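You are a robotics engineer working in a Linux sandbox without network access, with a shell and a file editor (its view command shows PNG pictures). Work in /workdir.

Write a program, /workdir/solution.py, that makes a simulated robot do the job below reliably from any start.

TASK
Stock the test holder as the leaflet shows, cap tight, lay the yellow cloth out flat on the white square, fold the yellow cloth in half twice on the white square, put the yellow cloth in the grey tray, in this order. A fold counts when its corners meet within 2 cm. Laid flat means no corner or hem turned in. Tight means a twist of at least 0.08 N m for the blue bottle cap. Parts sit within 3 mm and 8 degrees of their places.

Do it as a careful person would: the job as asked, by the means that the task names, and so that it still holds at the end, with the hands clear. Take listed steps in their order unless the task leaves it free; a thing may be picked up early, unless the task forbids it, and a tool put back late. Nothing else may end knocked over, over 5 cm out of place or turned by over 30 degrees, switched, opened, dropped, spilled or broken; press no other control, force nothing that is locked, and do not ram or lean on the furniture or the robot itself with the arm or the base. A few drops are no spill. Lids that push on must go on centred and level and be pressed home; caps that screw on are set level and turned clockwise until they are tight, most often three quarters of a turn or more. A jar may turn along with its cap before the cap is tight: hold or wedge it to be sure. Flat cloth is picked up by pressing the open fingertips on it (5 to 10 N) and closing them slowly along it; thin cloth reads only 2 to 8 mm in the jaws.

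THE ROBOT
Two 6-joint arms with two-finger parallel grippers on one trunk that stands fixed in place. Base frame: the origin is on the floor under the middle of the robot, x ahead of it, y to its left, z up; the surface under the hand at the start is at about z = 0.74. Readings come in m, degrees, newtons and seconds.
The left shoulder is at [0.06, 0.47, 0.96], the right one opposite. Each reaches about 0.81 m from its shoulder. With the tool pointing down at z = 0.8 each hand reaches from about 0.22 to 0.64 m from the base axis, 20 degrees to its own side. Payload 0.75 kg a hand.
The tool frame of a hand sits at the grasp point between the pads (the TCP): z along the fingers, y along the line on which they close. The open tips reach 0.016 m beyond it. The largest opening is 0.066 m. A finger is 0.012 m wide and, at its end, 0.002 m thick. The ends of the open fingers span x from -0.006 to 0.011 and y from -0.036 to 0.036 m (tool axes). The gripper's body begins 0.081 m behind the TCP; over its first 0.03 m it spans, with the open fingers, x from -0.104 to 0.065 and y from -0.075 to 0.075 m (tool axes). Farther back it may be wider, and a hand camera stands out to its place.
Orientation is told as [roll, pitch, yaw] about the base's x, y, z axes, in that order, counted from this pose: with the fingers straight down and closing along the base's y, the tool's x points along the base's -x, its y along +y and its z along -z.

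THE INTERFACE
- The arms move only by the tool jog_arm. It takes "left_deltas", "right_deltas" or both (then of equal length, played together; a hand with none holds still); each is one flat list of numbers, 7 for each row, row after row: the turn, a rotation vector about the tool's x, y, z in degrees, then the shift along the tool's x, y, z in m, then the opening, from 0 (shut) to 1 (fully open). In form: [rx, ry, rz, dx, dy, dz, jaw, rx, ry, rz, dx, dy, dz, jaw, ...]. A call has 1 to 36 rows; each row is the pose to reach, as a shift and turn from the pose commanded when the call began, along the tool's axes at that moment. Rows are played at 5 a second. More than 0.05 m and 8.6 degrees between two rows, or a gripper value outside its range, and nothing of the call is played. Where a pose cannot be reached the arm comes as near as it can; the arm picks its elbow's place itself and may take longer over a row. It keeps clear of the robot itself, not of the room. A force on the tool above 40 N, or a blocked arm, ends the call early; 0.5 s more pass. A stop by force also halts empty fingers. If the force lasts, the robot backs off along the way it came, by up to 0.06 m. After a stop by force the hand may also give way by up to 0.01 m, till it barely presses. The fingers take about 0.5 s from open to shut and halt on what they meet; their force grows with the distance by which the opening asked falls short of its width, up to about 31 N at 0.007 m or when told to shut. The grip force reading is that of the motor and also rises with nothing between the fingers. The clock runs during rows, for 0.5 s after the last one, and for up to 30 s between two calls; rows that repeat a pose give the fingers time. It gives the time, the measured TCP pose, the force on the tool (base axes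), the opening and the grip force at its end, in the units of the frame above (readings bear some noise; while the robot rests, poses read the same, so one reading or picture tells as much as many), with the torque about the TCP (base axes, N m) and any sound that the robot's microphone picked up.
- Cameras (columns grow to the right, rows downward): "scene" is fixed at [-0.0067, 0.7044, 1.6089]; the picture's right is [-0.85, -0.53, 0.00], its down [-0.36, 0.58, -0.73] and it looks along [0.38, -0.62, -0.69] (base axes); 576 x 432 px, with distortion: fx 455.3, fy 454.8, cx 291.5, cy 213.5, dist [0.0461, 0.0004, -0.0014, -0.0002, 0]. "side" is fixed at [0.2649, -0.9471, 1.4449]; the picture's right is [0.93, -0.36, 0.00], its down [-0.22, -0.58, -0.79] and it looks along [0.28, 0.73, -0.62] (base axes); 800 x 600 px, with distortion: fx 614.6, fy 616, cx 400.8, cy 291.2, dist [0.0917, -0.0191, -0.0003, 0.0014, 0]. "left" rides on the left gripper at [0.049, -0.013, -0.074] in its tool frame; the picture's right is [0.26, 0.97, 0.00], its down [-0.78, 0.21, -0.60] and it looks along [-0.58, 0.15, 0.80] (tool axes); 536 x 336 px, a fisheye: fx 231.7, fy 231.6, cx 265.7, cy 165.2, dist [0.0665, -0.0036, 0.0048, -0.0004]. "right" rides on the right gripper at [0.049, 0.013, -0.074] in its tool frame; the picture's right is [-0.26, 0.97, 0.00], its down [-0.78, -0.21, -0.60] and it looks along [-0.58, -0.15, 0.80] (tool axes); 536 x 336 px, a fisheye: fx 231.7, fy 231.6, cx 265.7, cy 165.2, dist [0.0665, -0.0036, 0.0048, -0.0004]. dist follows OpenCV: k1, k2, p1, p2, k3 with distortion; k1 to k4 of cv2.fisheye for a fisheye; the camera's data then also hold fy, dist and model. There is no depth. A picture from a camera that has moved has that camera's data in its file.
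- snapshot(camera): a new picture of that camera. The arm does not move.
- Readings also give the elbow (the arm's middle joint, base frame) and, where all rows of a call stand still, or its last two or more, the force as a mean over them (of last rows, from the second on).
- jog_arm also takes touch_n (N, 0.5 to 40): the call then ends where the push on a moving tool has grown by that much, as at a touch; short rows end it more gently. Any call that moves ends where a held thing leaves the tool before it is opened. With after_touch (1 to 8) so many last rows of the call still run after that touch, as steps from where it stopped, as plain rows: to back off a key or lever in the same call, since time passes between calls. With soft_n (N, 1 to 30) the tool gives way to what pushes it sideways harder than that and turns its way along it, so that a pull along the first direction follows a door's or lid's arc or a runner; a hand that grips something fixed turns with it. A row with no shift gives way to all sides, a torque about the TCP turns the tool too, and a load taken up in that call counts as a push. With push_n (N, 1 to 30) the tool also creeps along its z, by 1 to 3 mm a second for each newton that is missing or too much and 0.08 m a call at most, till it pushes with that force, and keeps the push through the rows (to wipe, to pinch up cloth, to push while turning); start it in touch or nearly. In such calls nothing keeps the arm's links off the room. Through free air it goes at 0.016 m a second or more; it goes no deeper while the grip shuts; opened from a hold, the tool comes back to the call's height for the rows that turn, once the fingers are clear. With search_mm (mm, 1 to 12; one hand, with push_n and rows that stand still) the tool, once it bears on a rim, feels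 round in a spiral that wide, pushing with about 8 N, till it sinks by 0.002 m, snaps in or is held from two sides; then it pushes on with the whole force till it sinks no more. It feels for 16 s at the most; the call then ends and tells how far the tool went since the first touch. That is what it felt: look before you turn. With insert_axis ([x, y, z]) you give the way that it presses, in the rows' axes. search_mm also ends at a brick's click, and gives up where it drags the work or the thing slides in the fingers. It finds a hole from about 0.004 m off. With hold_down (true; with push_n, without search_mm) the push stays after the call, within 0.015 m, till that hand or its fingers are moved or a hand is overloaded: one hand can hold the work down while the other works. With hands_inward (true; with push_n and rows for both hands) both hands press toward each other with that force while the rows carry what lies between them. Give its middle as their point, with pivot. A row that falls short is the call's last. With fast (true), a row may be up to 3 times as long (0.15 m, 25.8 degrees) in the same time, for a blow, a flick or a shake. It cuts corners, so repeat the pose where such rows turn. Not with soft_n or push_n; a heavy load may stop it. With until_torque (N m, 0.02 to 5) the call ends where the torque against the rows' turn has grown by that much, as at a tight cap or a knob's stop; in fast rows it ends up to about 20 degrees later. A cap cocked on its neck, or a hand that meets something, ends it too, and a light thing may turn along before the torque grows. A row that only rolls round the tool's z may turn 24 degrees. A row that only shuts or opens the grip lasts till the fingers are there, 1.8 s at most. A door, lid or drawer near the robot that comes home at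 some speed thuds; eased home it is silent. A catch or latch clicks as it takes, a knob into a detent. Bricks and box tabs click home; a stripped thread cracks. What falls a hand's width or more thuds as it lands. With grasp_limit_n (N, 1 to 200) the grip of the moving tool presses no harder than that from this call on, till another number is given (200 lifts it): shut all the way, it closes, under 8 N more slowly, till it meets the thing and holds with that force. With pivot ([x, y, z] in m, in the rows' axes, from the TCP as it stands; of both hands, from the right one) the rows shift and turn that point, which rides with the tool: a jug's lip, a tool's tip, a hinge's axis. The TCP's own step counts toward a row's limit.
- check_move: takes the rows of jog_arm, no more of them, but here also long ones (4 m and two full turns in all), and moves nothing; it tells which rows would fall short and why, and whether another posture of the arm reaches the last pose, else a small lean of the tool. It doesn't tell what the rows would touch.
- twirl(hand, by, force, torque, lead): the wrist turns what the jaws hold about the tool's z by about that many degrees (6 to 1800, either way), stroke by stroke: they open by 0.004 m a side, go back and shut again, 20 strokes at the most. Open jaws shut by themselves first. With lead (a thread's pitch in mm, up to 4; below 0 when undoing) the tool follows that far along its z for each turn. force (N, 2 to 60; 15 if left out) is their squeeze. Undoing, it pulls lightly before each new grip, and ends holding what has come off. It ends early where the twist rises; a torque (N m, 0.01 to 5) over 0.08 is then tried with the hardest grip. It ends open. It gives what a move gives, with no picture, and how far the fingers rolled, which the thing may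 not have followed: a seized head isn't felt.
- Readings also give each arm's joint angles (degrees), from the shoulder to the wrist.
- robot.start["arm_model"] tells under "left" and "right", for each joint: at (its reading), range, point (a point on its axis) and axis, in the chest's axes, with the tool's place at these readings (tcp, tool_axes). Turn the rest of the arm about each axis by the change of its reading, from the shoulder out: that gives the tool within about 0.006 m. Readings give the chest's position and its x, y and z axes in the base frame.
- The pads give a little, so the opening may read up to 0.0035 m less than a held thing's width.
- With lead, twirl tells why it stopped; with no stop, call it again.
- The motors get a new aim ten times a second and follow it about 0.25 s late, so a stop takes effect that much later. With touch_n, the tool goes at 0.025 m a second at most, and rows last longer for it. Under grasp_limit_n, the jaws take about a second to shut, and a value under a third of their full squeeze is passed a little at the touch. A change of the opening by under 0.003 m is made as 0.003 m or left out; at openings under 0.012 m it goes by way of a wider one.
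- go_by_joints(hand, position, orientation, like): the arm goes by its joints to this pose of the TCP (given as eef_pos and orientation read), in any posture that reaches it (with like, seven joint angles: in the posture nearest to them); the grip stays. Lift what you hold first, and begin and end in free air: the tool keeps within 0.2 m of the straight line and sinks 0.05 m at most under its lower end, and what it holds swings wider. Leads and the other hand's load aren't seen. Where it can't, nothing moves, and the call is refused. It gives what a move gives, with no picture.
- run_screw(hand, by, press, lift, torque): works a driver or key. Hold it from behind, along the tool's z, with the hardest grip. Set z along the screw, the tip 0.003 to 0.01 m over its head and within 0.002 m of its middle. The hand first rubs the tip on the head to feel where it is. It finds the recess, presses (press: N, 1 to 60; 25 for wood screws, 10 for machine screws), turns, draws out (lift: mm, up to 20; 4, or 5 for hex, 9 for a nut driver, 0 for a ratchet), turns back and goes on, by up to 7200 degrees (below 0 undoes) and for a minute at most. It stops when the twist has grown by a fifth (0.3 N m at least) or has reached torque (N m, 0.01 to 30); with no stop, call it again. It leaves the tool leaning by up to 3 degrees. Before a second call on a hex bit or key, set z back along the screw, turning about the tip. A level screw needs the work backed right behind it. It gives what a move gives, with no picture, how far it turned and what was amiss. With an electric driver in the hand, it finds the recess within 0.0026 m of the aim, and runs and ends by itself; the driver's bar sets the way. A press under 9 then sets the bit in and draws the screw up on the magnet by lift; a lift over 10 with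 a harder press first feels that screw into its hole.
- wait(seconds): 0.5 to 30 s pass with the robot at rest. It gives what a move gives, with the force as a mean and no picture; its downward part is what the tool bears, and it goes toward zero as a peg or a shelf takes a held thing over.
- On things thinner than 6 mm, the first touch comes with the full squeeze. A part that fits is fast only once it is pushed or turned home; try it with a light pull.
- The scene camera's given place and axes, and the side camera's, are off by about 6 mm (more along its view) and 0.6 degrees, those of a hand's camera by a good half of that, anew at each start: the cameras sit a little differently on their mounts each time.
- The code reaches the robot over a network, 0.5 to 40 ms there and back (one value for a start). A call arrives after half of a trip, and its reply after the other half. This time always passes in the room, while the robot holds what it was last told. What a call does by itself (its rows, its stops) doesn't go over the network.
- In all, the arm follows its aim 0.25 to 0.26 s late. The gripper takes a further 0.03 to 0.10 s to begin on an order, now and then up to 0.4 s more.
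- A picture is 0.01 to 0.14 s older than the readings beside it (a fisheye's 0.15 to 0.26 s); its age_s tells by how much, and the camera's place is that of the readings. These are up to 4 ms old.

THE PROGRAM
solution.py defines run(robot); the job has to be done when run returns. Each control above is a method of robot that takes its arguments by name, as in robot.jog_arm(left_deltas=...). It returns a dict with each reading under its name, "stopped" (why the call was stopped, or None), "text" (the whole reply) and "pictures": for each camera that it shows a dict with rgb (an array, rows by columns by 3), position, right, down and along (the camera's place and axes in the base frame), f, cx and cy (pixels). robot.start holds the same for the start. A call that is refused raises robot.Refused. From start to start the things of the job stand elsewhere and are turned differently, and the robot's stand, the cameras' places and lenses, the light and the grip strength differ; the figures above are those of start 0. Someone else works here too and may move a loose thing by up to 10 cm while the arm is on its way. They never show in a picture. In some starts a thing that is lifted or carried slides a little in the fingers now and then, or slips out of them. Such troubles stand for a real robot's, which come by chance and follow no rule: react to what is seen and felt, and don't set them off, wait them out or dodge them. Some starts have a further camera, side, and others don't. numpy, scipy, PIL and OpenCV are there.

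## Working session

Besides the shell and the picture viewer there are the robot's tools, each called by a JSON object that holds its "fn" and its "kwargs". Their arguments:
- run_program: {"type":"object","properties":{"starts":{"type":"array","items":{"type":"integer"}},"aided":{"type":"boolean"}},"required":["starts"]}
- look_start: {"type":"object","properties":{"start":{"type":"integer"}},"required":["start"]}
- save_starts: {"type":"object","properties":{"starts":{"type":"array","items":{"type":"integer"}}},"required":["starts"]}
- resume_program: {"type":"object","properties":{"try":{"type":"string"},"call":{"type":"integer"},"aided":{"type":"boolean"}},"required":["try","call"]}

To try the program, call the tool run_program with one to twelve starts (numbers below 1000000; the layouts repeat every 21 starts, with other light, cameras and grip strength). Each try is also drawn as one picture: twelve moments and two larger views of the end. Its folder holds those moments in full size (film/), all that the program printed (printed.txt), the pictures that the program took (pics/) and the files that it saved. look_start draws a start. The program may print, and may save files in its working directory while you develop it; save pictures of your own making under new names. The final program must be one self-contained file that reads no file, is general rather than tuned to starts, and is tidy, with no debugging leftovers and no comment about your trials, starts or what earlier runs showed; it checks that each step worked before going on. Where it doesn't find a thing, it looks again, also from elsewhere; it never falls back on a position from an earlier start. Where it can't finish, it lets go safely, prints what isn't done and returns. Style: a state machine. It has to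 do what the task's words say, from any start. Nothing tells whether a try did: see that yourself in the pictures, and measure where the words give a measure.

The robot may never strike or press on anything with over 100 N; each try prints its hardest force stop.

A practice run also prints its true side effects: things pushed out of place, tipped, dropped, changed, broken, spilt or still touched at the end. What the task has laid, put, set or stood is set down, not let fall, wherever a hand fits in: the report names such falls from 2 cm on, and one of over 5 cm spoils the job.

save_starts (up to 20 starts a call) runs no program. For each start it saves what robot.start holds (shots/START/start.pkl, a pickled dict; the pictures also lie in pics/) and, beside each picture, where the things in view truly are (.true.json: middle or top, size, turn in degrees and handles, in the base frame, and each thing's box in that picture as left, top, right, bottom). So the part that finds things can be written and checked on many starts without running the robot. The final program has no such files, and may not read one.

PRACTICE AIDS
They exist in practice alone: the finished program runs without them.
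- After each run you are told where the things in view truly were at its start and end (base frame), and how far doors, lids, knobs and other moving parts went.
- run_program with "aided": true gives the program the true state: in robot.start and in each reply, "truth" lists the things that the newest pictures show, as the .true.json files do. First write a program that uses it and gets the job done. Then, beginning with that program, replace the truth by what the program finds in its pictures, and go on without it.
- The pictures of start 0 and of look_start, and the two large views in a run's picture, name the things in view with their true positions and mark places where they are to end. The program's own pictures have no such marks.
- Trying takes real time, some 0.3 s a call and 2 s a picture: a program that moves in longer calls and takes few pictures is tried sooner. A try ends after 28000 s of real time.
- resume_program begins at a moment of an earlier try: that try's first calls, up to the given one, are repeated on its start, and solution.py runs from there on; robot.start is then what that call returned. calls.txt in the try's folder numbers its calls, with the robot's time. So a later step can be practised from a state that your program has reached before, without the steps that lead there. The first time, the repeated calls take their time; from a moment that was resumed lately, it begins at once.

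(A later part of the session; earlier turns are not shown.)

```bash
cd /workdir && sed -n 1,480p src/i_cloth.py
```

```text
# ---------------------------------------------------------------- seeing the cloth

CLOTH_GRID = Grid([0.18, -0.72], [0.76, 0.54], 0.002)
CLOTH_SIDE = 0.25


def flat(heading):
    return toward(heading)[:2]


class Tip:
    """A pointed place of the cloth's outline, and how much it differs from a corner that lies flat."""

    def __init__(self, point, inward, oddness):
        self.point, self.inward, self.oddness = point, inward, oddness


class Outline:
    """The cloth as seen from above."""

    def __init__(self, views, z):
        grid = CLOTH_GRID
        yellow, seen = np.ones(grid.shape, np.float32), np.zeros(grid.shape, bool)
        for view in views:
            sees, rgb = grid.look(view, z)
            yellow[sees] = np.minimum(yellow[sees], likeness("cloth", rgb))
            seen |= sees
        patches, count = ndimage.label(ndimage.binary_opening((yellow > 0.5) & seen, np.ones((3, 3))))
        sizes = np.bincount(patches.ravel())[1:]
        if not count or sizes.max() * grid.cell ** 2 < 0.003:
            raise Moved("the cloth is not to be seen")
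        self.mask = ndimage.binary_fill_holes(ndimage.binary_closing(patches == 1 + sizes.argmax(), iterations=2))
        self.whole = seen[ndimage.binary_dilation(self.mask, iterations=2)].mean() > 0.998
        self.measure()

    def measure(self):
        grid = CLOTH_GRID
        self.share, self.centre = self.mask.sum() * (grid.cell / CLOTH_SIDE) ** 2, grid.xy[self.mask].mean(0)
        self.inside = (ndimage.distance_transform_edt(self.mask) - ndimage.distance_transform_edt(~self.mask)) * grid.cell
        border = max(cv2.findContours(self.mask.astype(np.uint8), cv2.RETR_EXTERNAL, cv2.CHAIN_APPROX_NONE)[0], key=len)
        self.border = border[:, 0] * grid.cell + grid.low
        self.box = cv2.boxPoints(cv2.minAreaRect(self.border.astype(np.float32))).astype(float)
        self.sides = norm(self.box[1:3] - self.box[:2]) + grid.cell
        self.gaps = norm(self.box[:, None] - self.border).min(1)
        self.tips = self.find_tips()
        self.corners = np.array([self.corner(self.axis_near(0) + turn) for turn in (45, 135, 225, 315)])
        self.hem_lengths = norm(self.corners - np.roll(self.corners, 1, 0))

    def depth_at(self, X):
        return CLOTH_GRID.read(self.inside + 1, X) - 1

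    def reach(self, point, heading):
        """How far the cloth goes on from a point."""
        steps = np.arange(0.0, 0.4, 0.001)
        return steps[np.argmax(self.depth_at(point + steps[:, None] * flat(heading)) < 0)]

    def axis_near(self, heading):
        """The heading along a side of the cloth that comes nearest to a given one."""
        return heading + wrap(4 * (heading_of(self.box[1] - self.box[0]) - heading)) / 4

    def widths(self, heading):
        """The cloth's length along a heading, near its one side, in the middle and near its other side."""
        spots = [self.centre + flat(heading + side) * max(self.reach(self.centre, heading + side) - 0.025, 0) * abs(side) / 90
                 for side in (90, 0, -90)]
        return np.array([self.reach(spot, heading) + self.reach(spot, heading + 180) for spot in spots])

    def corner(self, heading):
        return self.border[np.argmax(self.border @ flat(heading))]

    def lies_flat(self, leniency):
        """Whether four whole hems show. Some leniency, up to 1, lets a slight skew pass, or the very tip of a corner that stands up."""
        depths = self.depth_at(np.linspace(self.corners, np.roll(self.corners, 1, 0), 30)[2:-2])
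        return (self.share > 1.005 - 0.028 * leniency and self.hem_lengths.min() > 0.238 - 0.007 * leniency
                and -0.015 - 0.007 * leniency < depths.min() and depths.max() < 0.0125 + 0.004 * leniency)

    def is_open(self, pleated):
        """Whether no more is amiss than some wrinkles, or the pleat that a long pull on a corner leaves."""
        return (self.lies_flat(2.8) or pleated and self.share > 0.85) and abs(self.axis_near(0)) < 25

    def slack(self):
        """For each corner, how much a pull on it may straighten the cloth."""
        diagonals, short = norm(self.corners - np.roll(self.corners, 2, 0)), np.maximum(0.246 - self.hem_lengths, 0)
        blunt = [ramp(min(self.tips, key=lambda tip: norm(tip.point - corner)).oddness, 0.5, 1.0) for corner in self.corners]
        return (np.roll(diagonals, 1) - diagonals + short + np.roll(short, -1)) / 2 - 0.012 * np.array(blunt)

    def folds(self, leniency):
        """How many times the cloth is neatly folded in half: 0 if it lies flat, None if it is in disorder."""
        widths = np.array([self.widths(self.axis_near(0) + turn) for turn in (0, 90)])
        halved = widths.mean(1) < 0.75 * CLOTH_SIDE
        if not halved.any():
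            return 0 if self.lies_flat(leniency) else None
        least, most = np.where(halved, 0.113, 0.238), np.where(halved, 0.147 if halved.all() else 0.137, 0.27)
        square = self.gaps.max() < (0.022 if halved.all() else 0.017)
        return int(halved.sum()) if square and np.all((least < widths.min(1)) & (widths.max(1) < most)) else None

    def is_quarter(self):
        """Whether the cloth has kept the size and, roughly, the shape of a quarter."""
        return 0.2 < self.share < 0.32 and self.sides.max() < 0.165

    def midway(self, point, heading):
        """The middle of the cloth on a line through a point."""
        return point + flat(heading) * (self.reach(point, heading) - self.reach(point, heading + 180)) / 2

    def find_tips(self):
        lengths = np.r_[0, np.cumsum(norm(np.diff(self.border, axis=0)))]
        border = np.stack([np.interp(np.arange(0, lengths[-1], 0.002), lengths, column) for column in self.border.T], 1)
        smooth, angles = ndimage.gaussian_filter1d(border, 1.0, axis=0, mode="wrap"), []
        for reach in (26, 13):
            back, ahead = (unit(np.roll(smooth, k, 0) - smooth) for k in (reach, -reach))
            inward = unit(back + ahead)
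            angles.append(np.where(self.depth_at(smooth + 0.008 * inward) > 0.002,
                                   np.degrees(np.arccos(np.clip(np.sum(back * ahead, 1), -1, 1))), 180))
        sharpest = (angles[1] == ndimage.minimum_filter1d(angles[1], 25, mode="wrap")) & (angles[1] < 150)
        return [Tip(border[k], inward[k], (abs(angles[0][k] - 93) + abs(angles[1][k] - 96)) / 40) for k in np.flatnonzero(sharpest)]

    def spot_near(self, point, closing, opening):
        """The place nearest to a point where both fingertips, closing along a heading, come down on cloth."""
        spots = CLOTH_GRID.xy[self.mask]
        spots = spots[norm(spots - point) < 0.08]
        half = flat(closing) * opening / 2
        good = np.minimum(self.depth_at(spots + half), self.depth_at(spots - half)) > 0.009
        return spots[good][np.argmin(norm(spots[good] - point))] if good.any() else None

    def hems(self, tried):
        """Pairs of tips that may be the ends of one hem, with a cost for each, the likeliest first.
        Tips at the places that have been tried count as less likely."""
        pairs = []
        for first, second in itertools.combinations(self.tips, 2):
            span = second.point - first.point
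            across = (self.border - first.point) @ unit([-span[1], span[0]])
            beyond = min(across.max(), -across.min())
            length = (norm(span) - CLOTH_SIDE) / (0.02 if norm(span) > CLOTH_SIDE else 0.1 - 0.08 * self.share)
            again = sum(norm(tip.point - xy) < 0.06 for tip in (first, second) for xy in tried) * (0.3 + 0.9 * ramp(self.share, 0.9, 0.7))
            if norm(span) > 0.12:
                pairs.append((min(first.oddness, 2) + min(second.oddness, 2) + abs(length) + beyond / 0.02 + again, first, second))
        return sorted(pairs, key=lambda pair: pair[0])


# ---------------------------------------------------------------- handling the cloth

class Pinch:
    """Where a hand takes the cloth; its fingers close across the heading. `inward` leads to more of the cloth."""

    def __init__(self, hands, arm, spot, heading, inward, least_lean=-40):
        self.hands, self.arm, self.spot, self.heading, self.least_lean = hands, arm, spot, heading, least_lean
        self.inward = at_height(unit(inward), 0.0)
        self.cost, self.pose = hands.pose(arm, hands.point(spot), heading, True, least_lean)
        if self.pose and hands.place.clearance([self.pose], hands.OPENING, cloth=False)[0] < 0.004:
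            self.cost, self.pose = np.inf, None

    def move_to_edge(self, inset):
        """Look at the edge of the cloth from just above, and move the pinch so that the lowest corners of the
        fingertips come down that far inside."""
        edge, across = self.hands.edge(self.hands.place.look(self.arm), self.spot, self.inward, 0.025), self.pose[1][:, 0]
        corner = -np.sign(across[2]) * across @ self.inward * self.hands.TIP_WIDTH / 2
        askew = abs(self.pose[1][:, 1] @ self.inward) * self.hands.OPENING / 2
        shift = self.inward * (0.0 if edge is None else np.clip(edge + inset + askew - corner, -0.012, 0.012))
        self.spot, self.pose = self.spot + shift[:2], (self.pose[0] + shift, self.pose[1])


class EdgePinch:
    """Takes all layers at an edge. One fingertip holds them down, while the other, a little lower, scrapes
    over the bench from outside and pushes them up into a ridge."""

    OUTSIDE, INSIDE, DROP, BITE, MOST_TILT, PUSH, DRAG = 0.005, 0.029, 0.0015, 0.0006, 14.0, 5.0, 4.5

    def __init__(self, hands, arm, edge, inward, side, least_lean=-40):
        self.hands, self.arm, self.least_lean = hands, arm, least_lean
        self.spot, self.inward, self.span = edge + flat(inward) * self.INSIDE, toward(inward), self.OUTSIDE + self.INSIDE
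        self.heading, self.sense, self.correction = inward + side, -np.sign(side), 0.0
        self.cost, self.shut = hands.pose(arm, self.middle, self.heading, True, least_lean, self.tilt_at(0.0))
        if self.shut and (arm.joints_for(*self.pose, margin=1.0) is None
                          or hands.place.clearance([self.pose], self.span, cloth=False)[0] < 0.004):
            self.cost, self.shut = np.inf, None

    @property
    def middle(self):
        return self.hands.point(self.spot, self.DROP / 2)

    @property
    def pose(self):
        return self.shut and self.pose_at(self.span)

    def tilt_at(self, opening):
        return self.sense * min(np.degrees(np.arctan2(self.DROP, opening + 0.002)), self.MOST_TILT)

    def pose_at(self, opening):
        (p, R), T = self.shut, rotation(toward(self.heading) * np.radians(self.tilt_at(opening) - self.tilt_at(0.0) + self.sense * self.correction))
        return self.middle + T @ (p - self.middle) - self.inward * opening / 2, T @ R

    def push_at(self, opening, drag):
        return self.arm.command_to_push(self.arm.joints_for(*self.pose_at(opening), margin=-9.0), self.inward * drag - UP * self.PUSH)

    def feel_tilt(self):
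        """Feel at what heights the outer fingertip meets the bench and the inner one the cloth, and set the tilt
        so that the outer one bears first."""
        arm, heights = self.arm, []
        self.hands.lead({arm: [(self.pose[0] + UP * height, self.pose[1]) for height in (0.014, 0.003)]}, step=0.008)
        for side in (1, -1):
            self.correction = 4.0 * side
            play({arm: [self.push_at(self.span, 0.0)] * 2})
            across = arm.pose[1][:, 1] * np.sign(arm.pose[1][:, 1] @ self.inward)
            heights.append((self.hands.tip(arm) - side * across * (self.span / 2 + 0.002))[2])
        self.correction = np.degrees((np.clip(heights[1] - heights[0], 0.0, 0.004) + self.BITE - self.DROP) / (self.span + 0.004))
        note("felt", np.round((np.array(heights) - self.hands.place.bench) * 1e3, 2), round(self.correction, 1))

    def shift(self, vector):
        self.spot, self.shut = self.spot + vector[:2], (self.shut[0] + vector, self.shut[1])

    def move_to_edge(self, outward, inset):
        """Look from just above, and move the pinch to the edge, at some distance from the corner that lies in a direction."""
        view, hem = self.hands.place.look(self.arm), self.spot - self.inward[:2] * self.INSIDE
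        side = self.hands.edge(view, hem + self.inward[:2] * 0.02 + outward[:2] * inset, -outward, 0.015)
        self.shift(-outward * (side or 0.0))
        self.shift(self.inward * (self.hands.edge(view, hem - outward[:2] * (0.004 + (side or 0.0)), self.inward, 0.015) or 0.0))


class FoldPinch(EdgePinch):
    """Takes all layers at a fold, which is thicker than a hem and spreads when it is pressed."""

    OUTSIDE, INSIDE, DROP = 0.012, 0.028, 0.003


class Hands:
    """Handles cloth, with one hand or with both side by side."""

    OPENING, PUSH, THINNEST, SINGLE = 0.046, 4.0, 0.0008, 0.0027
    TIP, TIP_WIDTH = np.array([0.004, 0.0, 0.016]), 0.0085

    def __init__(self, place):
        self.place = place

    def point(self, xy, height=0.0):
        return at_height(xy, self.place.bench + height)

    def pose(self, arm, tip, heading, level, least_lean=-40, tilt=0.0):
        """The cost and the pose that bring the fingertips to a point, closing across a heading. If `level`, the
        hand leans toward that heading, so that the line between them has no other tilt than the given one."""
        best, way = (np.inf, None), heading if level else arm.heading_to(tip)
        steepest = 55 + 29 * ramp(tip[2] - self.place.bench, 0.03, 0.12)
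        for lean in np.arange(steepest, least_lean if level else max(least_lean, 0), -2):
            R = tool_axes(way, lean, heading - way)
            if max(R[2, 0], abs(R[2, 1])) > np.sin(np.radians(steepest - 14)) and steepest < 70:
                continue
            R = rotation(toward(heading) * np.radians(tilt)) @ R
            p = tip - R @ self.TIP + UP * (abs(R[2, 0]) * self.TIP_WIDTH / 2 + self.floor(arm))
            q = arm.joints_for(p, R)
            cost = np.inf if q is None else arm.strain(q) + (lean / 45) ** 2 + 0.2 - 0.9 * R[:, 2] @ toward(arm.heading_to(tip))
            if cost < best[0]:
                best = cost, (p, R)
        return best

    @staticmethod
    def floor(arm):
        """How much higher than reckoned a hand meets the bench, going by its last pinches of a single layer."""
        return np.median(arm.touches[-3:]) if arm.touches else 0.0

    def tip(self, arm):
        p, R = arm.pose
        return p + R @ self.TIP

    def edge(self, view, point, inward, reach):
        """How far inward from a point a picture shows the cloth to begin, or None if no edge shows within reach."""
        steps, edges = np.arange(-reach, reach, 0.0005), []
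        for aside in np.linspace(-0.008, 0.008, 5):
            X = self.point(point, 0.001) + steps[:, None] * inward + aside * np.cross(UP, inward)
            pixels = view.pixels(X)
            seen = view.sees(X, pixels)
            first = np.argmax(seen & (likeness("cloth", view.colours(pixels)) > 0.5))
            edges += [steps[first]] * bool(first > 1 and seen[first - 2])
        note("edge", np.array(edges) * 1e3)
        return np.median(edges) if edges else None

    def pinches(self, arm, outline, point, heading):
        """The ways to pinch the cloth near a point, the best first; it is best with the given heading."""
        ways = []
        for change in (0, 22, -22, 45, -45, 68, -68, 90):
            spot = outline.spot_near(point, heading + change + 90, self.OPENING)
            for flip in (0, 180) if spot is not None else ():
                ways.append(Pinch(self, arm, spot, heading + change + flip, spot - point))
                ways[-1].cost += abs(change) / 25 + (norm(spot - point) - self.OPENING / 2 - 0.01) / 0.02
        return sorted((pinch for pinch in ways if pinch.pose), key=lambda pinch: pinch.cost)

    def pairs(self, options, gap):
        """Those pairs of pinches that leave a gap between the arms, the best first."""
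        return [pair for pair in sorted(options, key=lambda pair: pair[0].cost + pair[1].cost) if pair[0].pose and pair[1].pose
                and Arm.gap_to(*self.place.arms, *(pinch.arm.joints_for(*pinch.pose, margin=0.0) for pinch in pair)) > gap]

    def approach(self, poses, opening):
        """Take each hand to a pose, whichever has to go first."""
        for attempt in range(4):
            try:
                for arm in list(poses)[::(-1) ** attempt]:
                    self.place.travel(arm, poses[arm], opening=opening)
                return
            except Blocked:
                if attempt == 3:
                    raise
                if attempt > 0:
                    self.place.park_both()

    def hover(self, poses, opening):
        """Take the hands over their poses, a little farther apart than these; a hand that has none keeps away."""
        if len(poses) == 1:
            self.place.park(self.place.other(*poses))
        middle, stands = np.mean([p for p, _ in poses.values()], 0), {}
        for arm, (p, R) in poses.items():
            aside = p + UP * 0.06 + unit(p - middle) * 0.012
            stands[arm] = (p + UP * 0.06 if arm.joints_for(aside, R) is None else aside), R
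        self.approach(stands, opening)

    def lead(self, ways, **options):
        """Lead the hands through their poses, and on to the last even if the cloth slips."""
        while not move(ways, **options):
            for arm in ways:
                arm.check_stop()
            arm, way = next(iter(ways.items()))
            nearest = int(np.argmin([norm(p - arm.pose[0]) for p, _ in way]))
            note("lead stopped", arm.stopped, [(a.opening, a.squeeze) for a in ways])
            ways = {arm: way[nearest:] for arm, way in ways.items()}

    def shift(self, poses, vector, **options):
        self.lead({arm: [(p + vector, R)] for arm, (p, R) in poses.items()}, **options)

    def close_on(self, poses, pushes):
        """Come down on the cloth and close the fingers slowly. `pushes` gives an arm's commands for some openings."""
        self.shift(poses, UP * 0.014, step=0.015)
        rows = {arm: arm.commands_for([arm.joints_for(p + UP * 0.003, R, margin=-9.0)] * 3) + pushes(arm, [arm.opening]) * 3
                for arm, (p, R) in poses.items()}
        while True:
            count = 1 + int(max(arm.opening for arm in poses) / 0.004)
            if play({arm: rows.pop(arm, []) + pushes(arm, np.r_[np.linspace(arm.opening, 0.0, count)[1:], 0.0]) for arm in poses}, 0.0, count):
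                return
            note("closing stopped", [(arm.stopped, arm.opening) for arm in poses])
            for arm in poses:
                arm.check_stop()
                arm.jaw = arm.opening / arm.MAX_OPENING

    def nip(self, poses, opening):
        """Press the open fingertips on the cloth, close them along it and lift them a little."""
        self.close_on(poses, lambda arm, openings: [arm.command_to_push(arm.joints_for(*poses[arm], margin=-9.0), -UP * self.PUSH)] * len(openings))
        heights = {arm: self.tip(arm)[2] - abs(R[2, 0]) * self.TIP_WIDTH / 2 - self.place.bench for arm, (_, R) in poses.items()}
        self.shift(poses, UP * 0.012, step=0.006, rest=2)
        for arm, height in heights.items():
            if arm.opening < self.SINGLE:
                arm.touches.append(np.clip(height - 0.002, -0.012, 0.004))
        note("took", opening, [(arm.hand[0], arm.opening) for arm in poses])

    def scrape(self, pinches):
        """Take the cloth by its edge and lift it a little."""
        of = {pinch.arm: pinch for pinch in pinches}
        self.close_on({arm: pinch.pose for arm, pinch in of.items()},
                      lambda arm, openings: [of[arm].push_at(opening, of[arm].DRAG * (opening < arm.opening)) for opening in openings])
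        note("shut", *[(self.tip(arm) - self.point(pinch.spot)) * 1e3 for arm, pinch in of.items()])
        self.shift({arm: pinch.shut for arm, pinch in of.items()}, UP * 0.014, step=0.006, rest=2)
        note("scraped", [(arm.hand[0], arm.opening) for arm in of])

    def lay_back(self, pinches):
        """Let an edge that has been scraped up down again."""
        poses, inward = {pinch.arm: pinch.shut for pinch in pinches}, pinches[0].inward
        span, back = pinches[0].span, pinches[0].INSIDE - 0.022
        self.shift(poses, UP * 0.014 - inward * back, step=0.006)
        self.shift(poses, UP * 0.014 - inward * (back + span / 3), step=0.004, opening=span)
        self.shift(poses, UP * 0.04 - inward * (back + span / 3), step=0.015)

    def take(self, pinches, retry):
        self.hover({pinch.arm: pinch.pose for pinch in pinches}, self.OPENING)
        self.grasp(pinches, retry)

    def grasp(self, pinches, retry):
        """Pinch the cloth up with each hand; one that comes up empty may try again with a wider span."""
        poses = {pinch.arm: pinch.pose for pinch in pinches}
        self.nip(poses, self.OPENING)
        for pinch in pinches if retry else ():
            arm, (p, R) = pinch.arm, pinch.pose
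            if arm.opening < self.THINNEST and arm.joints_for(p + pinch.inward * 0.01, R) is not None:
                arm.move([(p + UP * 0.03, R)])
                arm.grip(self.OPENING + 0.012)
                self.nip({arm: (p + pinch.inward * 0.01, R)}, self.OPENING + 0.012)
        if min(arm.opening for arm in poses) < self.THINNEST:
            self.open_out(poses)
            raise Moved("the fingers did not get hold of the cloth")

    def open_out(self, poses):
        """Open the fingertips lightly pressed down, which flattens what they pinched."""
        self.shift(poses, UP * -0.006, step=0.005)
        self.shift(poses, UP * -0.006, rest=6, opening=self.OPENING + 0.003)
        self.lead({arm: [(p + UP * height, R) for height in (0.015, 0.06)] for arm, (p, R) in poses.items()}, step=0.02)

    def stretch(self):
        """Draw the hands apart until the cloth between them is taut. Gives their distance."""
        left, right = arms = self.place.arms
        poses, span = [arm.pose for arm in arms], self.tip(left) - self.tip(right)
        for more in np.arange(0.016, 0.33 - norm(span), 0.016):
            self.lead({arm: [(p + unit(span) * more * share, R)] for arm, (p, R), share in zip(arms, poses, (0.5, -0.5))})
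            short = norm(span) + more - norm(self.tip(left) - self.tip(right))
            if short > 0.011 or min(left.opening, right.opening) < self.THINNEST:
                break
        note("stretch", round(norm(span), 3), round(norm(self.tip(left) - self.tip(right)), 3), left.opening, right.opening)
        return norm(self.tip(left) - self.tip(right))

    def look(self, centre, z=0.003):
        """The cloth's outline, seen from both sides if it can be."""
        place, views, stands = self.place, [], {}
        for arm in place.arms:
            side = np.sign(arm.chain.shoulder[1])
            way = np.array([centre[0] - 0.08, centre[1] + 0.19 * side, 0.0]) - at_height(arm.chain.shoulder, 0.0)
            if norm(way) < 0.66:
                stands[arm] = at_height(arm.chain.shoulder + unit(way) * np.clip(norm(way), 0.28, 0.52), place.bench + 0.28)
            else:
                place.park(arm)
        for lean in (8, 32):
            self.approach({arm: (p, tool_axes(heading_of(centre - p[:2]) - 12 * np.sign(arm.chain.shoulder[1]), lean))
                           for arm, p in stands.items()}, Arm.MAX_OPENING)
            views += [place.look(arm) for arm in stands]
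        note(views=views)
        return Outline(views, place.bench + z)

    def find(self, spots, z):
        """The cloth's whole outline, looked for at one place after another."""
        for spot in spots:
            with contextlib.suppress(Moved):
                outline = self.look(spot, z)
                return outline if outline.whole else self.look(outline.centre, z)
        raise Moved("the cloth is not to be seen")


class Course:
    """A way to take the cloth with one hand or two, carry it, and lay it down so that it trails behind them.

    A station is the point between the hands, its height, and the share of the turn that they have made.
    """

    OPENING = Hands.OPENING

    def __init__(self, hands, pinches, turn):
        self.hands, self.pinches, self.turn = hands, pinches, turn
        self.here = np.mean([pinch.spot for pinch in pinches], 0)
        self.width = 2 * norm(pinches[0].spot - self.here)
        self.sides = [at_height(unit(pinch.spot - self.here), 0.0) for pinch in pinches]
        self.cost = sum(pinch.cost for pinch in pinches) + abs(turn) / 100

    def is_level(self, pinch, height, share):
        return height < 0.035

    def ways(self, stations, width):
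        """Each hand's poses at some stations, and the cost of the worst of them."""
        hands, ways, worst = self.hands, {pinch.arm: [] for pinch in self.pinches}, 0.0
        for (xy, height, share), (pinch, side) in itertools.product(stations, zip(self.pinches, self.sides)):
            aside = about("z", self.turn * share) @ side * width / 2
            cost, pose = hands.pose(pinch.arm, hands.point(xy, height) + aside, pinch.heading + self.turn * share,
                                    self.is_level(pinch, height, share), pinch.least_lean)
            if pose is None:
                return None, np.inf
            ways[pinch.arm].append(pose)
            worst = max(worst, cost)
        return ways, worst

    def works(self, ways, starts):
        """Whether the hands can go through their poses, clear of things and of each other."""
        if not ways or min(self.hands.place.clearance(way, self.OPENING, cloth=False).min() for way in ways.values()) < 0.002:
            return False
        counts = np.max([arm.rows_needed(way, 0.05, starts[arm]) for arm, way in ways.items()], axis=0)
        paths = [arm.path_through(way, counts, starts[arm]) for arm, way in ways.items()]
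        if any(path is None for path in paths):
            return False
        return len(ways) == 1 or min(Arm.gap_to(*ways, *pair) for pair in zip(*paths)) > 0.006

    def rate(self, stations, width=None):
        """Add the cost of going through some stations; it is endless where that cannot be done."""
        ways, cost = self.ways([(self.here, 0.001, 0.0)] + stations, width or self.width) if self.cost < np.inf else (None, 0)
        self.cost += cost if self.works(ways, {pinch.arm: pinch.pose for pinch in self.pinches}) else np.inf

    def follow(self, stations, width, step, **options):
        ways = self.ways(stations, width)[0] or self.ways(stations, self.width)[0]
        if not ways:
            raise Failed("the hands cannot carry the cloth that way")
        self.hands.lead(ways, step=step, **options)
```

```bash
cd /workdir && sed -n 480,971p src/i_cloth.py
```

```text
        self.hands.lead(ways, step=step, **options)

    def poses_at(self, station, width):
        return {arm: way[0] for arm, way in self.ways([station], width)[0].items()}

    @staticmethod
    def best(courses, what, most=4):
        """The cheapest of the first few courses that can be run."""
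        usable = list(itertools.islice((course for course in courses if course.cost < np.inf), most))
        if not usable:
            raise NoWay(f"the hands find no way to {what}")
        return min(usable, key=lambda course: course.cost)


class Draw(Course):
    """Draws the cloth by its edge along a heading to a point. The strip beyond the fingers hangs down, so they
    stay above it and land with a step back: then it is not turned under."""

    BACK_STEP = 0.025

    def landing(self, edge, heading):
        self.way = flat(heading)
        self.touch = edge - self.way * self.hands.OPENING / 2
        return [(self.touch + self.way * self.BACK_STEP, 0.03, 1.0), (self.touch, 0.003, 1.0)]

    def let_go(self, width):
        self.hands.open_out(self.poses_at((self.touch, 0.0, 1.0), width))


class Tow(Draw):
    """Draws the cloth over the bench by one tip, which also pulls it out to its length."""

    def __init__(self, hands, pinch, end):
        heading = heading_of(end - pinch.spot)
        super().__init__(hands, [pinch], np.clip(wrap(heading + 180 - heading_of(pinch.inward)), -45, 45))
        self.middle = end - flat(heading) * 0.14
        landing = self.landing(end, heading)
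        run = self.touch - self.here
        self.stations = [(self.here, 0.04, 0.0), (self.here + 0.45 * run, np.clip(norm(run) / 2, 0.04, 0.1), 0.5)] + landing
        self.rate(self.stations)

    @classmethod
    def plan(cls, hands, outline, goal, tried):
        way, options = unit(goal - outline.centre), []
        for arm, tip in itertools.product(hands.place.arms, outline.tips):
            end = goal + way * 0.15
            end = end - flat(arm.heading_to(end)) * max(arm.distance_to(end) - 0.66, 0)
            gain = min((tip.point - outline.centre) @ way, 0.1) + 0.5 * (end - goal) @ way
            cost = 0.3 * tip.oddness - gain / 0.02 + 2 * sum(norm(tip.point - xy) < 0.04 for xy in tried)
            if arm.distance_to(tip.point) < 0.74 and (end - tip.point) @ way > 0.06:
                options += [(cost + pinch.cost, pinch, end) for pinch in hands.pinches(arm, outline, tip.point, heading_of(tip.inward) + 90)[:4]]
        return cls.best((cls(hands, pinch, end) for _, pinch, end in sorted(options, key=lambda option: option[0])), "get at the cloth", 1)

    def run(self):
        self.hands.take(self.pinches, retry=True)
        self.follow(self.stations, 0.0, 0.03)
        self.let_go(0.0)


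class Lay(Draw):
    """Lifts the cloth by two tips, stretches it between the hands, and lays it down toward the robot or away from it."""

    HEIGHT = 0.27

    def __init__(self, hands, outline, pinches, home):
        span = pinches[0].spot - pinches[1].spot
        super().__init__(hands, pinches, wrap(90 - heading_of(span)))
        self.away = (outline.centre - self.here) @ flat(-self.turn) < 0
        heading, self.middle = (0, home) if self.away else (180, np.array([hands.place.square.origin[0] - 0.055, home[1]]))
        aloft = home - [0.02, 0.0]
        self.rise = [(self.here, 0.05, 0.0), (0.7 * self.here + 0.3 * aloft, 0.16, 0.3), (aloft, self.HEIGHT - 0.02, 1.0)]
        landing = self.landing(self.middle + flat(heading) * CLOTH_SIDE / 2, heading)
        for run in (0.26, 0.24, 0.23, 0.22, 0.21):
            start = self.touch - self.way * run
            start[0] = np.clip(start[0], 0.26, 0.61)
            self.fall = [(start, self.HEIGHT, 1.0), (start + self.way * 0.015, 0.205, 1.0)] + landing
            if self.ways(self.fall, max(self.width, 0.2))[0]:
                break
        self.rate(self.rise + self.fall, max(self.width, 0.2))

    @classmethod
    def plan(cls, hands, outline, tips, home):
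        options = []
        for ends in (tips, tips[::-1]):
            along = heading_of(ends[0].point - ends[1].point)
            if abs(wrap(90 - along)) < 125:
                options += itertools.product(*(hands.pinches(arm, outline, tip.point, along)[:5] for arm, tip in zip(hands.place.arms, ends)))
        return cls.best((cls(hands, outline, pair, home) for pair in hands.pairs(options, 0.028)[:10]), "lay the cloth down", 1)

    def run(self):
        hands = self.hands
        hands.take(self.pinches, retry=True)
        self.follow(self.rise, self.width, 0.035)
        width = hands.stretch() + 0.002
        if not self.works(self.ways(self.fall, width)[0], {arm: arm.pose for arm in hands.place.arms}):
            width = max(self.width, 0.2)
        self.follow(self.fall[:-1], width, 0.028)
        self.follow(self.fall[-1:], width, 0.01)
        self.let_go(width)


class Lift(Course):
    """Lifts the heaped cloth clear of everything and sets it down elsewhere."""

    def __init__(self, hands, pinch, middle):
        super().__init__(hands, [pinch], 0.0)
        self.middle, arm = middle, pinch.arm
        over = [xy - flat(arm.heading_to(xy)) * max(arm.distance_to(xy) - 0.6, 0) for xy in (self.here, middle)]
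        self.stations = [(self.here, 0.1, 0.0), (over[0], 0.3, 0.0), (over[1], 0.3, 0.0), (middle, 0.04, 0.0)]
        self.rate(self.stations)

    @classmethod
    def plan(cls, hands, outline, middle):
        pinches = [pinch for arm in hands.place.arms for pinch in hands.pinches(arm, outline, outline.centre, arm.heading_to(outline.centre))]
        return cls.best((cls(hands, pinch, middle) for pinch in sorted(pinches, key=lambda pinch: pinch.cost)), "lift the cloth", 1)

    def run(self):
        self.hands.take(self.pinches, retry=False)
        self.follow(self.stations, 0.0, 0.03)
        self.follow([(self.middle, 0.1, 0.0)], 0.0, 0.012, opening=Arm.MAX_OPENING)


class Slide(Course):
    """Presses the shut fingertips on the open cloth and draws it along."""

    INSIDE, PUSH, DRAG, TRAIL = 0.02, 3.5, 3.0, 0.22
    HALF_DIAGONAL = CLOTH_SIDE / np.sqrt(2)

    def __init__(self, hands, pinches, end, turn, middle):
        super().__init__(hands, pinches, turn)
        self.end, self.middle = end, middle
        self.taut = self.width and np.clip(0.227, self.width + 0.004, self.width + 0.02)
        self.rate([(end, 0.0, 1.0), (end, 0.02, 1.0), (end, 0.06, 1.0)], self.taut)

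    @classmethod
    def between(cls, hands, spot, end, *outcome):
        arm = min(hands.place.arms, key=lambda arm: max(arm.distance_to(spot), arm.distance_to(end)))
        for heading in arm.heading_to((spot + end) / 2) + np.array([0, 30, -30]):
            yield cls(hands, [Pinch(hands, arm, spot, heading, spot - end)], end, *outcome)

    @classmethod
    def by_far_hem(cls, hands, outline, aim):
        """Both hands draw the cloth away from the robot, which unrolls a near hem that is turned under."""
        ahead, corners = outline.axis_near(0), outline.corners[[0, 3]]
        spots = [corner - flat(ahead + side) * cls.INSIDE for corner, side in zip(corners, (45, -45))]
        here, turn = np.mean(spots, 0), wrap(90 - heading_of(corners[0] - corners[1]))
        behind = np.array([cls.HALF_DIAGONAL - cls.INSIDE, 0.0]) / np.sqrt(2)
        wanted = aim + [0.01, -0.01] + behind - here

        def courses():
            for run, share in itertools.product(np.arange(np.clip(wanted[0], 0.075, 0.125), 0.04, -0.015), (1.0, 0.5, 0.0)):
                end = here + [run, np.clip(wanted[1], -0.35 * run, 0.35 * run) * share]
                pinches = [Pinch(hands, arm, spot, arm.heading_to(spot + (end - here) / 2), here - end) for arm, spot in zip(hands.place.arms, spots)]
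                yield cls(hands, pinches, end, turn, end - behind)

        return cls.best(courses(), "draw the cloth out", 1)

    @classmethod
    def options(cls, corner, outward, aim):
        """The slides by a corner, each with a cost for what it leaves to be done. The cloth swings in as a trailer does."""
        spot = corner - flat(outward) * cls.INSIDE
        for swerve, run in itertools.product(np.arange(-24, 25, 4), np.arange(0.018, 0.2, 0.005)):
            turn = swerve - 2 * np.degrees(np.arctan(np.tan(np.radians(swerve / 2)) * np.exp(-run / cls.TRAIL)))
            end, diagonals = spot + run * flat(outward + swerve), np.array([flat(outward + turn + side) for side in (0, 90)])
            middle = end - diagonals[0] * (cls.HALF_DIAGONAL - cls.INSIDE)
            short, long = np.sort(np.abs(diagonals @ (aim - middle)))
            cost = short / 0.01 + 3 * ramp(long, 0.003, 0.025) + (long + run) / 0.1 + abs(wrap(4 * (outward + turn - 45))) / 12
            yield cost + abs(swerve) / 20, spot, end, turn, middle, middle + cls.HALF_DIAGONAL * np.vstack([diagonals, -diagonals])

    @classmethod
    def by_corner(cls, hands, outline, aim, gains):
        """Bring the open cloth toward an aim; `gains` tells how much each corner is preferred."""
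        place, options = hands.place, []
        for corner, opposite, gain in zip(outline.corners, np.roll(outline.corners, 2, 0), gains):
            options += [(cost - gain, *rest) for cost, *rest in cls.options(corner, heading_of(corner - opposite), aim)]

        def courses():
            for _, spot, end, turn, middle, corners in sorted(options, key=lambda option: option[0]):
                hems = hands.point(np.linspace(corners, np.roll(corners, 1, 0), 8), 0.008)
                if (any(max(arm.distance_to(spot), arm.distance_to(end)) < 0.72 for arm in place.arms)
                        and place.room_at(hems, cloth=False).min() > 0 and place.square.own(hems)[..., 0].min() > -Square.HALF - 0.04):
                    yield from cls.between(hands, spot, end, turn, middle)

        return cls.best(itertools.islice(courses(), 150), "slide the cloth", 1)

    def run(self):
        hands, inward = self.hands, self.pinches[0].inward
        poses, goals = {pinch.arm: pinch.pose for pinch in self.pinches}, self.poses_at((self.end, 0.0, 1.0), self.taut)
        hands.hover(poses, 0.004)
        hands.shift(poses, UP * 0.003, step=0.015)
        play({arm: [arm.command_to_push(arm.joints_for(*pose, margin=-9.0), -UP * self.PUSH)] for arm, pose in poses.items()})
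        note("pressed", *[(hands.tip(pinch.arm) - hands.point(pinch.spot)) * 1e3 for pinch in self.pinches])
        aims = dict(goals)
        for _ in range(4):
            hands.shift(aims, 0.0, step=0.01, force=-UP * self.PUSH - inward * self.DRAG)
            shorts = {arm: at_height((p - arm.pose[0])[:2], 0.0) for arm, (p, _) in goals.items()}
            note("short", *[short * 1e3 for short in shorts.values()])
            if max(-short @ inward for short in shorts.values()) < 0.004 * len(poses):
                break
            aims = {arm: (p + 0.6 * shorts[arm], R) for arm, (p, R) in aims.items()}
        self.follow([(self.end, 0.02, 1.0), (self.end, 0.06, 1.0)], self.taut, 0.025)


class Spreading:
    """Chooses the steps that lead to a flat cloth on the square. It is opened up at a home where both hands reach
    it well, slid from there to its aim, and straightened by short pulls on its corners."""

    MOST_SLIDES, MOST_STRAIGHTENINGS = 9, 4

    def __init__(self, hands):
        self.hands, self.tried = hands, []
        self.slides = self.straightenings = 0
        self.just_laid = self.just_slid = False
        square = hands.place.square.origin[:2]
        for share in np.linspace(0, 1, 5):
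            self.aim = square - [0.02 * share, 0.006 + 0.016 * share]
            if hands.pose(hands.place.arms[1], hands.point(self.aim - [0.0, 0.1]), 90, True)[1]:
                break
        self.home = np.array([min(square[0] + 0.015, 0.45), min(self.aim[1] - 0.06, 0.04)])

    @property
    def leniency(self):
        return min(self.straightenings / 3, 1.0)

    def slide(self, outline):
        if not outline.is_open(self.just_slid) or self.slides >= self.MOST_SLIDES or self.straightenings >= self.MOST_STRAIGHTENINGS:
            return None
        gains = np.zeros(4)
        if norm(outline.centre - self.aim) < 0.035 and not outline.lies_flat(self.leniency):
            self.straightenings += 1
            gains = outline.slack() / 0.004 - [3 * any(norm(corner - xy) < 0.05 for xy in self.tried[:1]) for corner in outline.corners]
        with contextlib.suppress(NoWay):
            return Slide.by_corner(self.hands, outline, self.aim, gains)

    def pull(self, outline):
        if self.just_laid and outline.share > 0.58 and outline.hem_lengths[0] > 0.18 and abs(outline.axis_near(0)) < 20:
            with contextlib.suppress(NoWay):
                return Slide.by_far_hem(self.hands, outline, self.aim)

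    def lay(self, outline):
        """The likeliest way to lay the cloth out by one of its hems; toward the robot is better than away from it."""
        best = np.inf, None
        for cost, *tips in outline.hems(self.tried)[:5] if norm(outline.centre - self.home) < 0.13 or outline.share > 0.6 else ():
            if cost > min(best[0] - 1, 7):
                break
            with contextlib.suppress(Failed):
                lay = Lay.plan(self.hands, outline, tips, self.home)
                best = min(best, (cost + 0.4 * lay.cost + 1.8 * lay.away * ramp(outline.share, 0.4, 0.7), lay), key=lambda option: option[0])
        return best[1]

    def fetch(self, outline):
        """A way to bring the cloth home: it is lifted off the tray, or drawn over the bench."""
        middle = self.home if norm(outline.centre - self.home) > 0.05 else self.home + [0.0, 0.08]
        if np.abs(self.hands.place.tray.own(self.hands.point(outline.centre))[:2]).max() < Tray.HALF + 0.03:
            return Lift.plan(self.hands, outline, middle)
        return Tow.plan(self.hands, outline, middle, self.tried)

    def step(self, outline):
        """Do the next step. Gives where the cloth should then be."""
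        course = self.pull(outline) or self.slide(outline) or self.lay(outline) or self.fetch(outline)
        note(course=course)
        self.slides += 1
        if not isinstance(course, Slide):
            self.slides = self.straightenings = 0
        self.just_laid = isinstance(course, Lay) and not course.away
        self.just_slid = isinstance(course, Slide) and len(course.pinches) == 1 and outline.is_open(False)
        self.tried += [pinch.spot for pinch in course.pinches]
        course.run()
        self.tried = [self.hands.tip(pinch.arm)[:2] for pinch in course.pinches]
        return course.middle


class FirstFold(Course):
    """Lifts the cloth along its middle, so that its halves hang together, turns it in the air and lays it down
    toward the right, where the fold can then be reached."""

    HANG = CLOTH_SIDE / 2 - Hands.OPENING / 2
    INSET, SPREAD, SHIFTS = 0.0045, 0.004, (-0.0047, -0.003)

    def __init__(self, hands, pinches, turn, edge, spare):
        super().__init__(hands, pinches, turn)
        self.way = flat(-90)
        self.end, self.middle = edge - self.way * hands.OPENING / 2, edge - self.way * CLOTH_SIDE / 4
        start, shares = self.end - self.way * (self.HANG + spare), np.linspace(0, 1, 2 + int(abs(turn) / 20))
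        self.rise = [(self.here, 0.03, 0.0)] + [(self.here + (start - self.here) * share, self.HANG + 0.045, share) for share in shares]
        self.fall = [(start + self.way * 0.005, self.HANG + max(0.6 * spare - 0.011, 0.004), 1.0), (self.end - self.way * 0.02, 0.024, 1.0), (self.end, 0.01, 1.0)]
        self.leave = [(self.end + self.way * ahead, height, 1.0) for ahead, height in ((0.01, 0.01), (0.024, 0.01), (0.024, 0.06))]
        self.rate(self.rise + self.fall + self.leave)

    def is_level(self, pinch, height, share):
        """A hand that draws the cloth toward its shoulder may lean that way."""
        return height < 0.035 and (share == 0 or self.way @ flat(pinch.arm.heading_to(self.end)) > -0.6)

    @classmethod
    def plan(cls, hands, outline):
        (x, y), along, choices = hands.place.square.origin[:2], outline.axis_near(0), []
        for arm, side, shift, flips, least_lean in zip(hands.place.arms, (along + 90, along - 90), cls.SHIFTS, ((180, 0), (180,)), (-40, 32)):
            spot = outline.midway(outline.centre + flat(side) * (outline.reach(outline.centre, side) - 0.025), along) + flat(along) * shift
            spot = spot + flat(side) * (outline.reach(spot, side) - 0.008)
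            choices.append([Pinch(hands, arm, spot, side + change + flip, -flat(side), least_lean) for change in (0, 8, -8, 16, -16) for flip in flips])
            for pinch in choices[-1]:
                pinch.cost += abs(wrap(2 * (pinch.heading - side))) / 24
        pairs = sorted(itertools.product(*choices), key=lambda pair: pair[0].cost + pair[1].cost)[:4]
        ideal = np.clip(0.03, y - Square.HALF + 0.008, y)
        return cls.best((cls(hands, pair, -90 - along, np.array([min(x - 0.005, 0.465), ideal - over]), spare)
                         for over, spare in ((0.0, 0.06), (-0.012, 0.06), (-0.022, 0.06), (0.0, 0.04), (0.01, 0.04), (0.01, 0.025), (0.02, 0.025), (0.03, 0.02))
                         for pair in pairs), "fold the cloth", 1)

    def run(self):
        hands, poses = self.hands, {pinch.arm: pinch.pose for pinch in self.pinches}
        hands.hover(poses, hands.OPENING)
        hands.shift(poses, UP * 0.025)
        for pinch in self.pinches:
            pinch.move_to_edge(self.INSET)
        hands.grasp(self.pinches, retry=False)
        width = norm(self.pinches[0].spot - self.pinches[1].spot) + self.SPREAD
        self.follow(self.rise, width, 0.02, rest=3)
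        self.follow(self.fall, width, 0.018)
        self.follow(self.leave[:1], width, Arm.STEP, opening=0.02)
        self.follow(self.leave[1:], width, 0.012)


class SecondFold(Course):
    """Takes the near end of the strip by its corners and brings it over to the far end. It is first lifted steeply,
    so that it hangs straight; where the far end is out of reach, a higher lift draws it nearer."""

    INSETS, SPREAD, AHEAD, RELEASE, TRIES = (0.01, 0.02), 0.002, 0.022, 0.012, 2

    def __init__(self, hands, pinches, along, length, draw, leaning):
        super().__init__(hands, pinches, 0.0)
        self.way, self.leaning, self.sides = flat(along), leaning, [toward(along + 90), toward(along - 90)]
        near = self.here - self.way * EdgePinch.INSIDE
        far, height = near + self.way * (length - draw), max(0.03 + 1.3 * draw, 0.085)
        self.middle = far - self.way * CLOTH_SIDE / 4
        self.rise = [(near + self.way * max(0.06 - 1.25 * draw, 0.01), height, 0.0),
                     (far - self.way * (0.15 if draw > 0.03 else 0.165), max(0.085, 0.8 * height), 0.0), (far - self.way * 0.1, 0.085, 1.0)]
        self.land_at(far + self.way * max(0.1 * draw, 0.008))
        self.rate(self.rise + self.fall + self.leave)
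        self.land_at(far)

    def is_level(self, pinch, height, share):
        return not (share and self.leaning and pinch is self.pinches[1])

    def land_at(self, hem):
        """The hem stands up between the fingers and falls forward when they open."""
        self.hem, end = hem, hem - self.way * self.AHEAD
        self.fall = [(end - self.way * 0.018, 0.036, 1.0), (end, self.RELEASE, 1.0)]
        self.leave = [(end + self.way * 0.012, self.RELEASE, 1.0), (end + self.way * 0.012, 0.06, 1.0)]

    @classmethod
    def plan(cls, hands, outline):
        along, choices = outline.axis_near(0), []
        for arm, side, inset, ways in zip(hands.place.arms, (along + 90, along - 90), cls.INSETS, (((90, -40), (-90, 16)), ((90, 32), (90, 37), (90, 42)))):
            spot = outline.centre + flat(along + 180) * (outline.reach(outline.centre, along + 180) - 0.025)
            spot = spot + flat(side) * (outline.reach(spot, side) - inset)
            edge = spot + flat(along + 180) * outline.reach(spot, along + 180)
            choices.append([])
            for change, way in itertools.product((0, -7, 7), ways):
                choices[-1].append(EdgePinch(hands, arm, edge, along + change, *way))
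                choices[-1][-1].cost += abs(change) / 7
        pairs = hands.pairs(itertools.product(*choices), 0.0)[:6]
        return cls.best((cls(hands, pair, along, outline.widths(along)[1], draw, leaning)
                         for draw, leaning in [(0.012, False), (0.012, True)] + [(draw, True) for draw in np.arange(0.02, 0.145, 0.02)]
                         for pair in pairs), "fold the cloth again", 1)

    def take_corners(self):
        """Scrape up the open corner and the one at the fold; a hand that has missed a layer tries again.
        Gives the distance between the hands."""
        hands, again = self.hands, self.pinches
        hands.shift({pinch.arm: pinch.pose for pinch in self.pinches}, UP * 0.025)
        for pinch, inset, sense in zip(self.pinches, self.INSETS, (1, -1)):
            pinch.move_to_edge(sense * np.cross(UP, pinch.inward), inset)
        width = norm(self.pinches[0].spot - self.pinches[1].spot) + self.SPREAD
        self.pinches[0].feel_tilt()
        for _ in range(self.TRIES):
            hands.scrape(again)
            again = [pinch for pinch in self.pinches if pinch.arm.opening < hands.THINNEST] or self.missed_layer()
            if not again:
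                return width
            hands.lay_back(again)
        if len(again) == 1:
            hands.lay_back([pinch for pinch in self.pinches if pinch not in again])
        raise Spoiled("the fingers did not get hold of both layers")

    def missed_layer(self):
        """Lift the open corner and look under it. If a layer still lies there, gives the pinch, moved to its hem."""
        hands, (left, right), way = self.hands, self.pinches, at_height(self.way, 0.0)
        lead = (left.spot - right.spot) @ self.way
        hands.lead({left.arm: [(left.shut[0] + way * 0.032 + UP * 0.06 - self.sides[0] * 0.002, left.shut[1])],
                    right.arm: [(right.shut[0] + way * (0.014 + lead) + UP * 0.04, right.shut[1])]}, step=0.012)
        view, inside = hands.place.look(left.arm), left.spot - self.sides[0][:2] * 0.014
        hem = hands.edge(view, inside, way, left.INSIDE + 0.012)
        note("under the corner", hem and round(hem * 1e3))
        if hem is None or hem > 0.0:
            return []
        left.shift(way * (hem + left.INSIDE - 0.003))
        hands.shift({pinch.arm: pinch.shut for pinch in self.pinches}, UP * 0.016, step=0.012)
        return [left]

    def corner_trails(self):
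        """Whether a corner has slipped from the fingers and lies on the bench behind the lifted end."""
        hands, arm = self.hands, self.pinches[1].arm
        view, behind = hands.place.look(arm), hands.tip(arm)[:2] - self.way * 0.03
        edges = [hands.edge(view, behind + self.sides[0][:2] * aside, at_height(self.way, 0.0), 0.06) for aside in (0.012, 0.03, 0.048, 0.066)]
        note("trails", [edge and round(30 - edge * 1e3) for edge in edges])
        return any(edge is not None and edge < -0.01 for edge in edges)

    def find_far_corner(self, width):
        """Look where the open corner of the far end lies, and aim for it."""
        hands, way, left = self.hands, at_height(self.way, 0.0), self.sides[0]
        view, corner = hands.place.look(self.pinches[0].arm), self.hem + left[:2] * (width / 2 + self.INSETS[0])
        short = hands.edge(view, corner - left[:2] * 0.025, -way, 0.03) or 0.0
        inside = hands.edge(view, corner - way[:2] * (short + 0.02), -left, 0.02) or 0.0
        note("far corner", corner * 1e3, short * 1e3, inside * 1e3)
        found, nearer = self.hem - way[:2] * short - left[:2] * inside, -flat(self.pinches[1].arm.heading_to(self.hem))
        for shortfall in np.arange(0.0, 0.02, 0.002):
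            self.land_at(found + nearer * shortfall)
            if self.ways(self.fall + self.leave, width)[0]:
                return

    def run(self):
        hands = self.hands
        hands.hover({pinch.arm: pinch.pose for pinch in self.pinches}, self.pinches[0].span)
        width = self.take_corners()
        self.follow(self.rise[:-1], width, 0.016)
        if min(pinch.arm.opening for pinch in self.pinches) < hands.THINNEST or self.corner_trails():
            self.follow([(self.here + self.way * 0.03, 0.05, 0.0), (self.here, 0.02, 0.0)], width, 0.016)
            hands.lay_back(self.pinches)
            raise Spoiled("a corner was left behind")
        self.follow(self.rise[-1:], width, 0.016)
        self.find_far_corner(width)
        self.follow(self.fall, width, 0.012)
        held = min(pinch.arm.opening for pinch in self.pinches) > hands.THINNEST
        self.follow(self.leave[:1], width, 0.004, opening=0.026)
        self.follow(self.leave[1:], width, 0.015)
        if not held:
            raise Spoiled("a corner slipped from the fingers")


class Stow(Course):
    """Draws the folded cloth into the tray by the corner where its layers are joined. It follows as a trailer
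    does, and swings in from the robot's side, away from the holder, till it lies along the tray's diagonal."""

    INSET, TRAIL, LEAD, OPENING = 0.015, 0.11, 0.065, 0.02

    def __init__(self, hands, pinch, outward, heading):
        super().__init__(hands, [pinch], wrap(heading - outward))
        self.middle = hands.place.tray.origin[:2]
        end, facing = self.middle + flat(heading - 10) * self.LEAD, outward
        run = norm(end - self.here)
        guides = [self.here, self.here + flat(outward + 15) * 0.28 * run, end - flat(heading + 20) * min(0.23, 0.6 * run), end]
        path = [sum(w * guide for w, guide in zip(((1 - t) ** 3, 3 * t * (1 - t) ** 2, 3 * t * t * (1 - t), t ** 3), guides))
                for t in np.linspace(0, 1, 15)]
        self.carry, self.trail = [(self.here, 0.02, 0.0)], [(self.here - flat(outward) * self.LEAD, outward)]
        for before, xy in zip(path, path[1:]):
            facing += wrap(heading_of(xy - before) - facing) * (1 - np.exp(-norm(xy - before) / self.TRAIL))
            height = 0.036 + 0.018 * ramp(norm(xy - end), 0.3, 0.22) * ramp(norm(xy - end), 0.03, 0.1)
            self.carry.append((xy, height, (facing - outward) / self.turn))
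            self.trail.append((xy - flat(facing) * self.LEAD, facing))
        share = self.carry.pop()[2]
        self.carry.append((end, 0.02, share))
        self.leave = [(end, 0.02, share), (end, 0.07, share)]
        self.rate(self.carry + self.leave)

    def is_level(self, pinch, height, share):
        return height < 0.01

    def facing_at(self, centre):
        """Which way the joined corner points if the cloth has been left behind with its middle at some place."""
        return min(self.trail, key=lambda stage: norm(stage[0] - centre))[1]

    @classmethod
    def plan(cls, hands, outline, earlier):
        arm, along = hands.place.arms[1], outline.axis_near(135 + (earlier.facing_at(outline.centre) if earlier else -120))
        heading = wrap(4 * heading_of(hands.place.tray.axes[:, 0])) / 4 - 45
        spot = outline.centre + flat(along + 180) * (outline.reach(outline.centre, along + 180) - FoldPinch.INSIDE)
        spot = spot + flat(along - 90) * (outline.reach(spot, along - 90) - cls.INSET)
        spot = spot + flat(along + 180) * (outline.reach(spot, along + 180) - FoldPinch.INSIDE)
        pinches = [FoldPinch(hands, arm, spot - flat(inward) * FoldPinch.INSIDE, inward, side)
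                   for inward in along + np.array([0, -15, -30]) for side in (90, -90)]
        return cls.best((cls(hands, pinch, along - 135, heading) for pinch in pinches if pinch.pose), "reach the tray", 1)

    def run(self):
        hands, pinch = self.hands, self.pinches[0]
        hands.hover({pinch.arm: pinch.pose}, pinch.span)
        hands.scrape(self.pinches)
        if pinch.arm.opening < hands.THINNEST:
            hands.lay_back(self.pinches)
            raise Moved("the fingers did not get hold of the cloth's edge")
        self.follow(self.carry, 0.0, 0.016)
        self.follow(self.leave[:1], 0.0, Arm.STEP, opening=self.OPENING, rest=3)
        self.follow(self.leave[1:], 0.0, 0.015)
```

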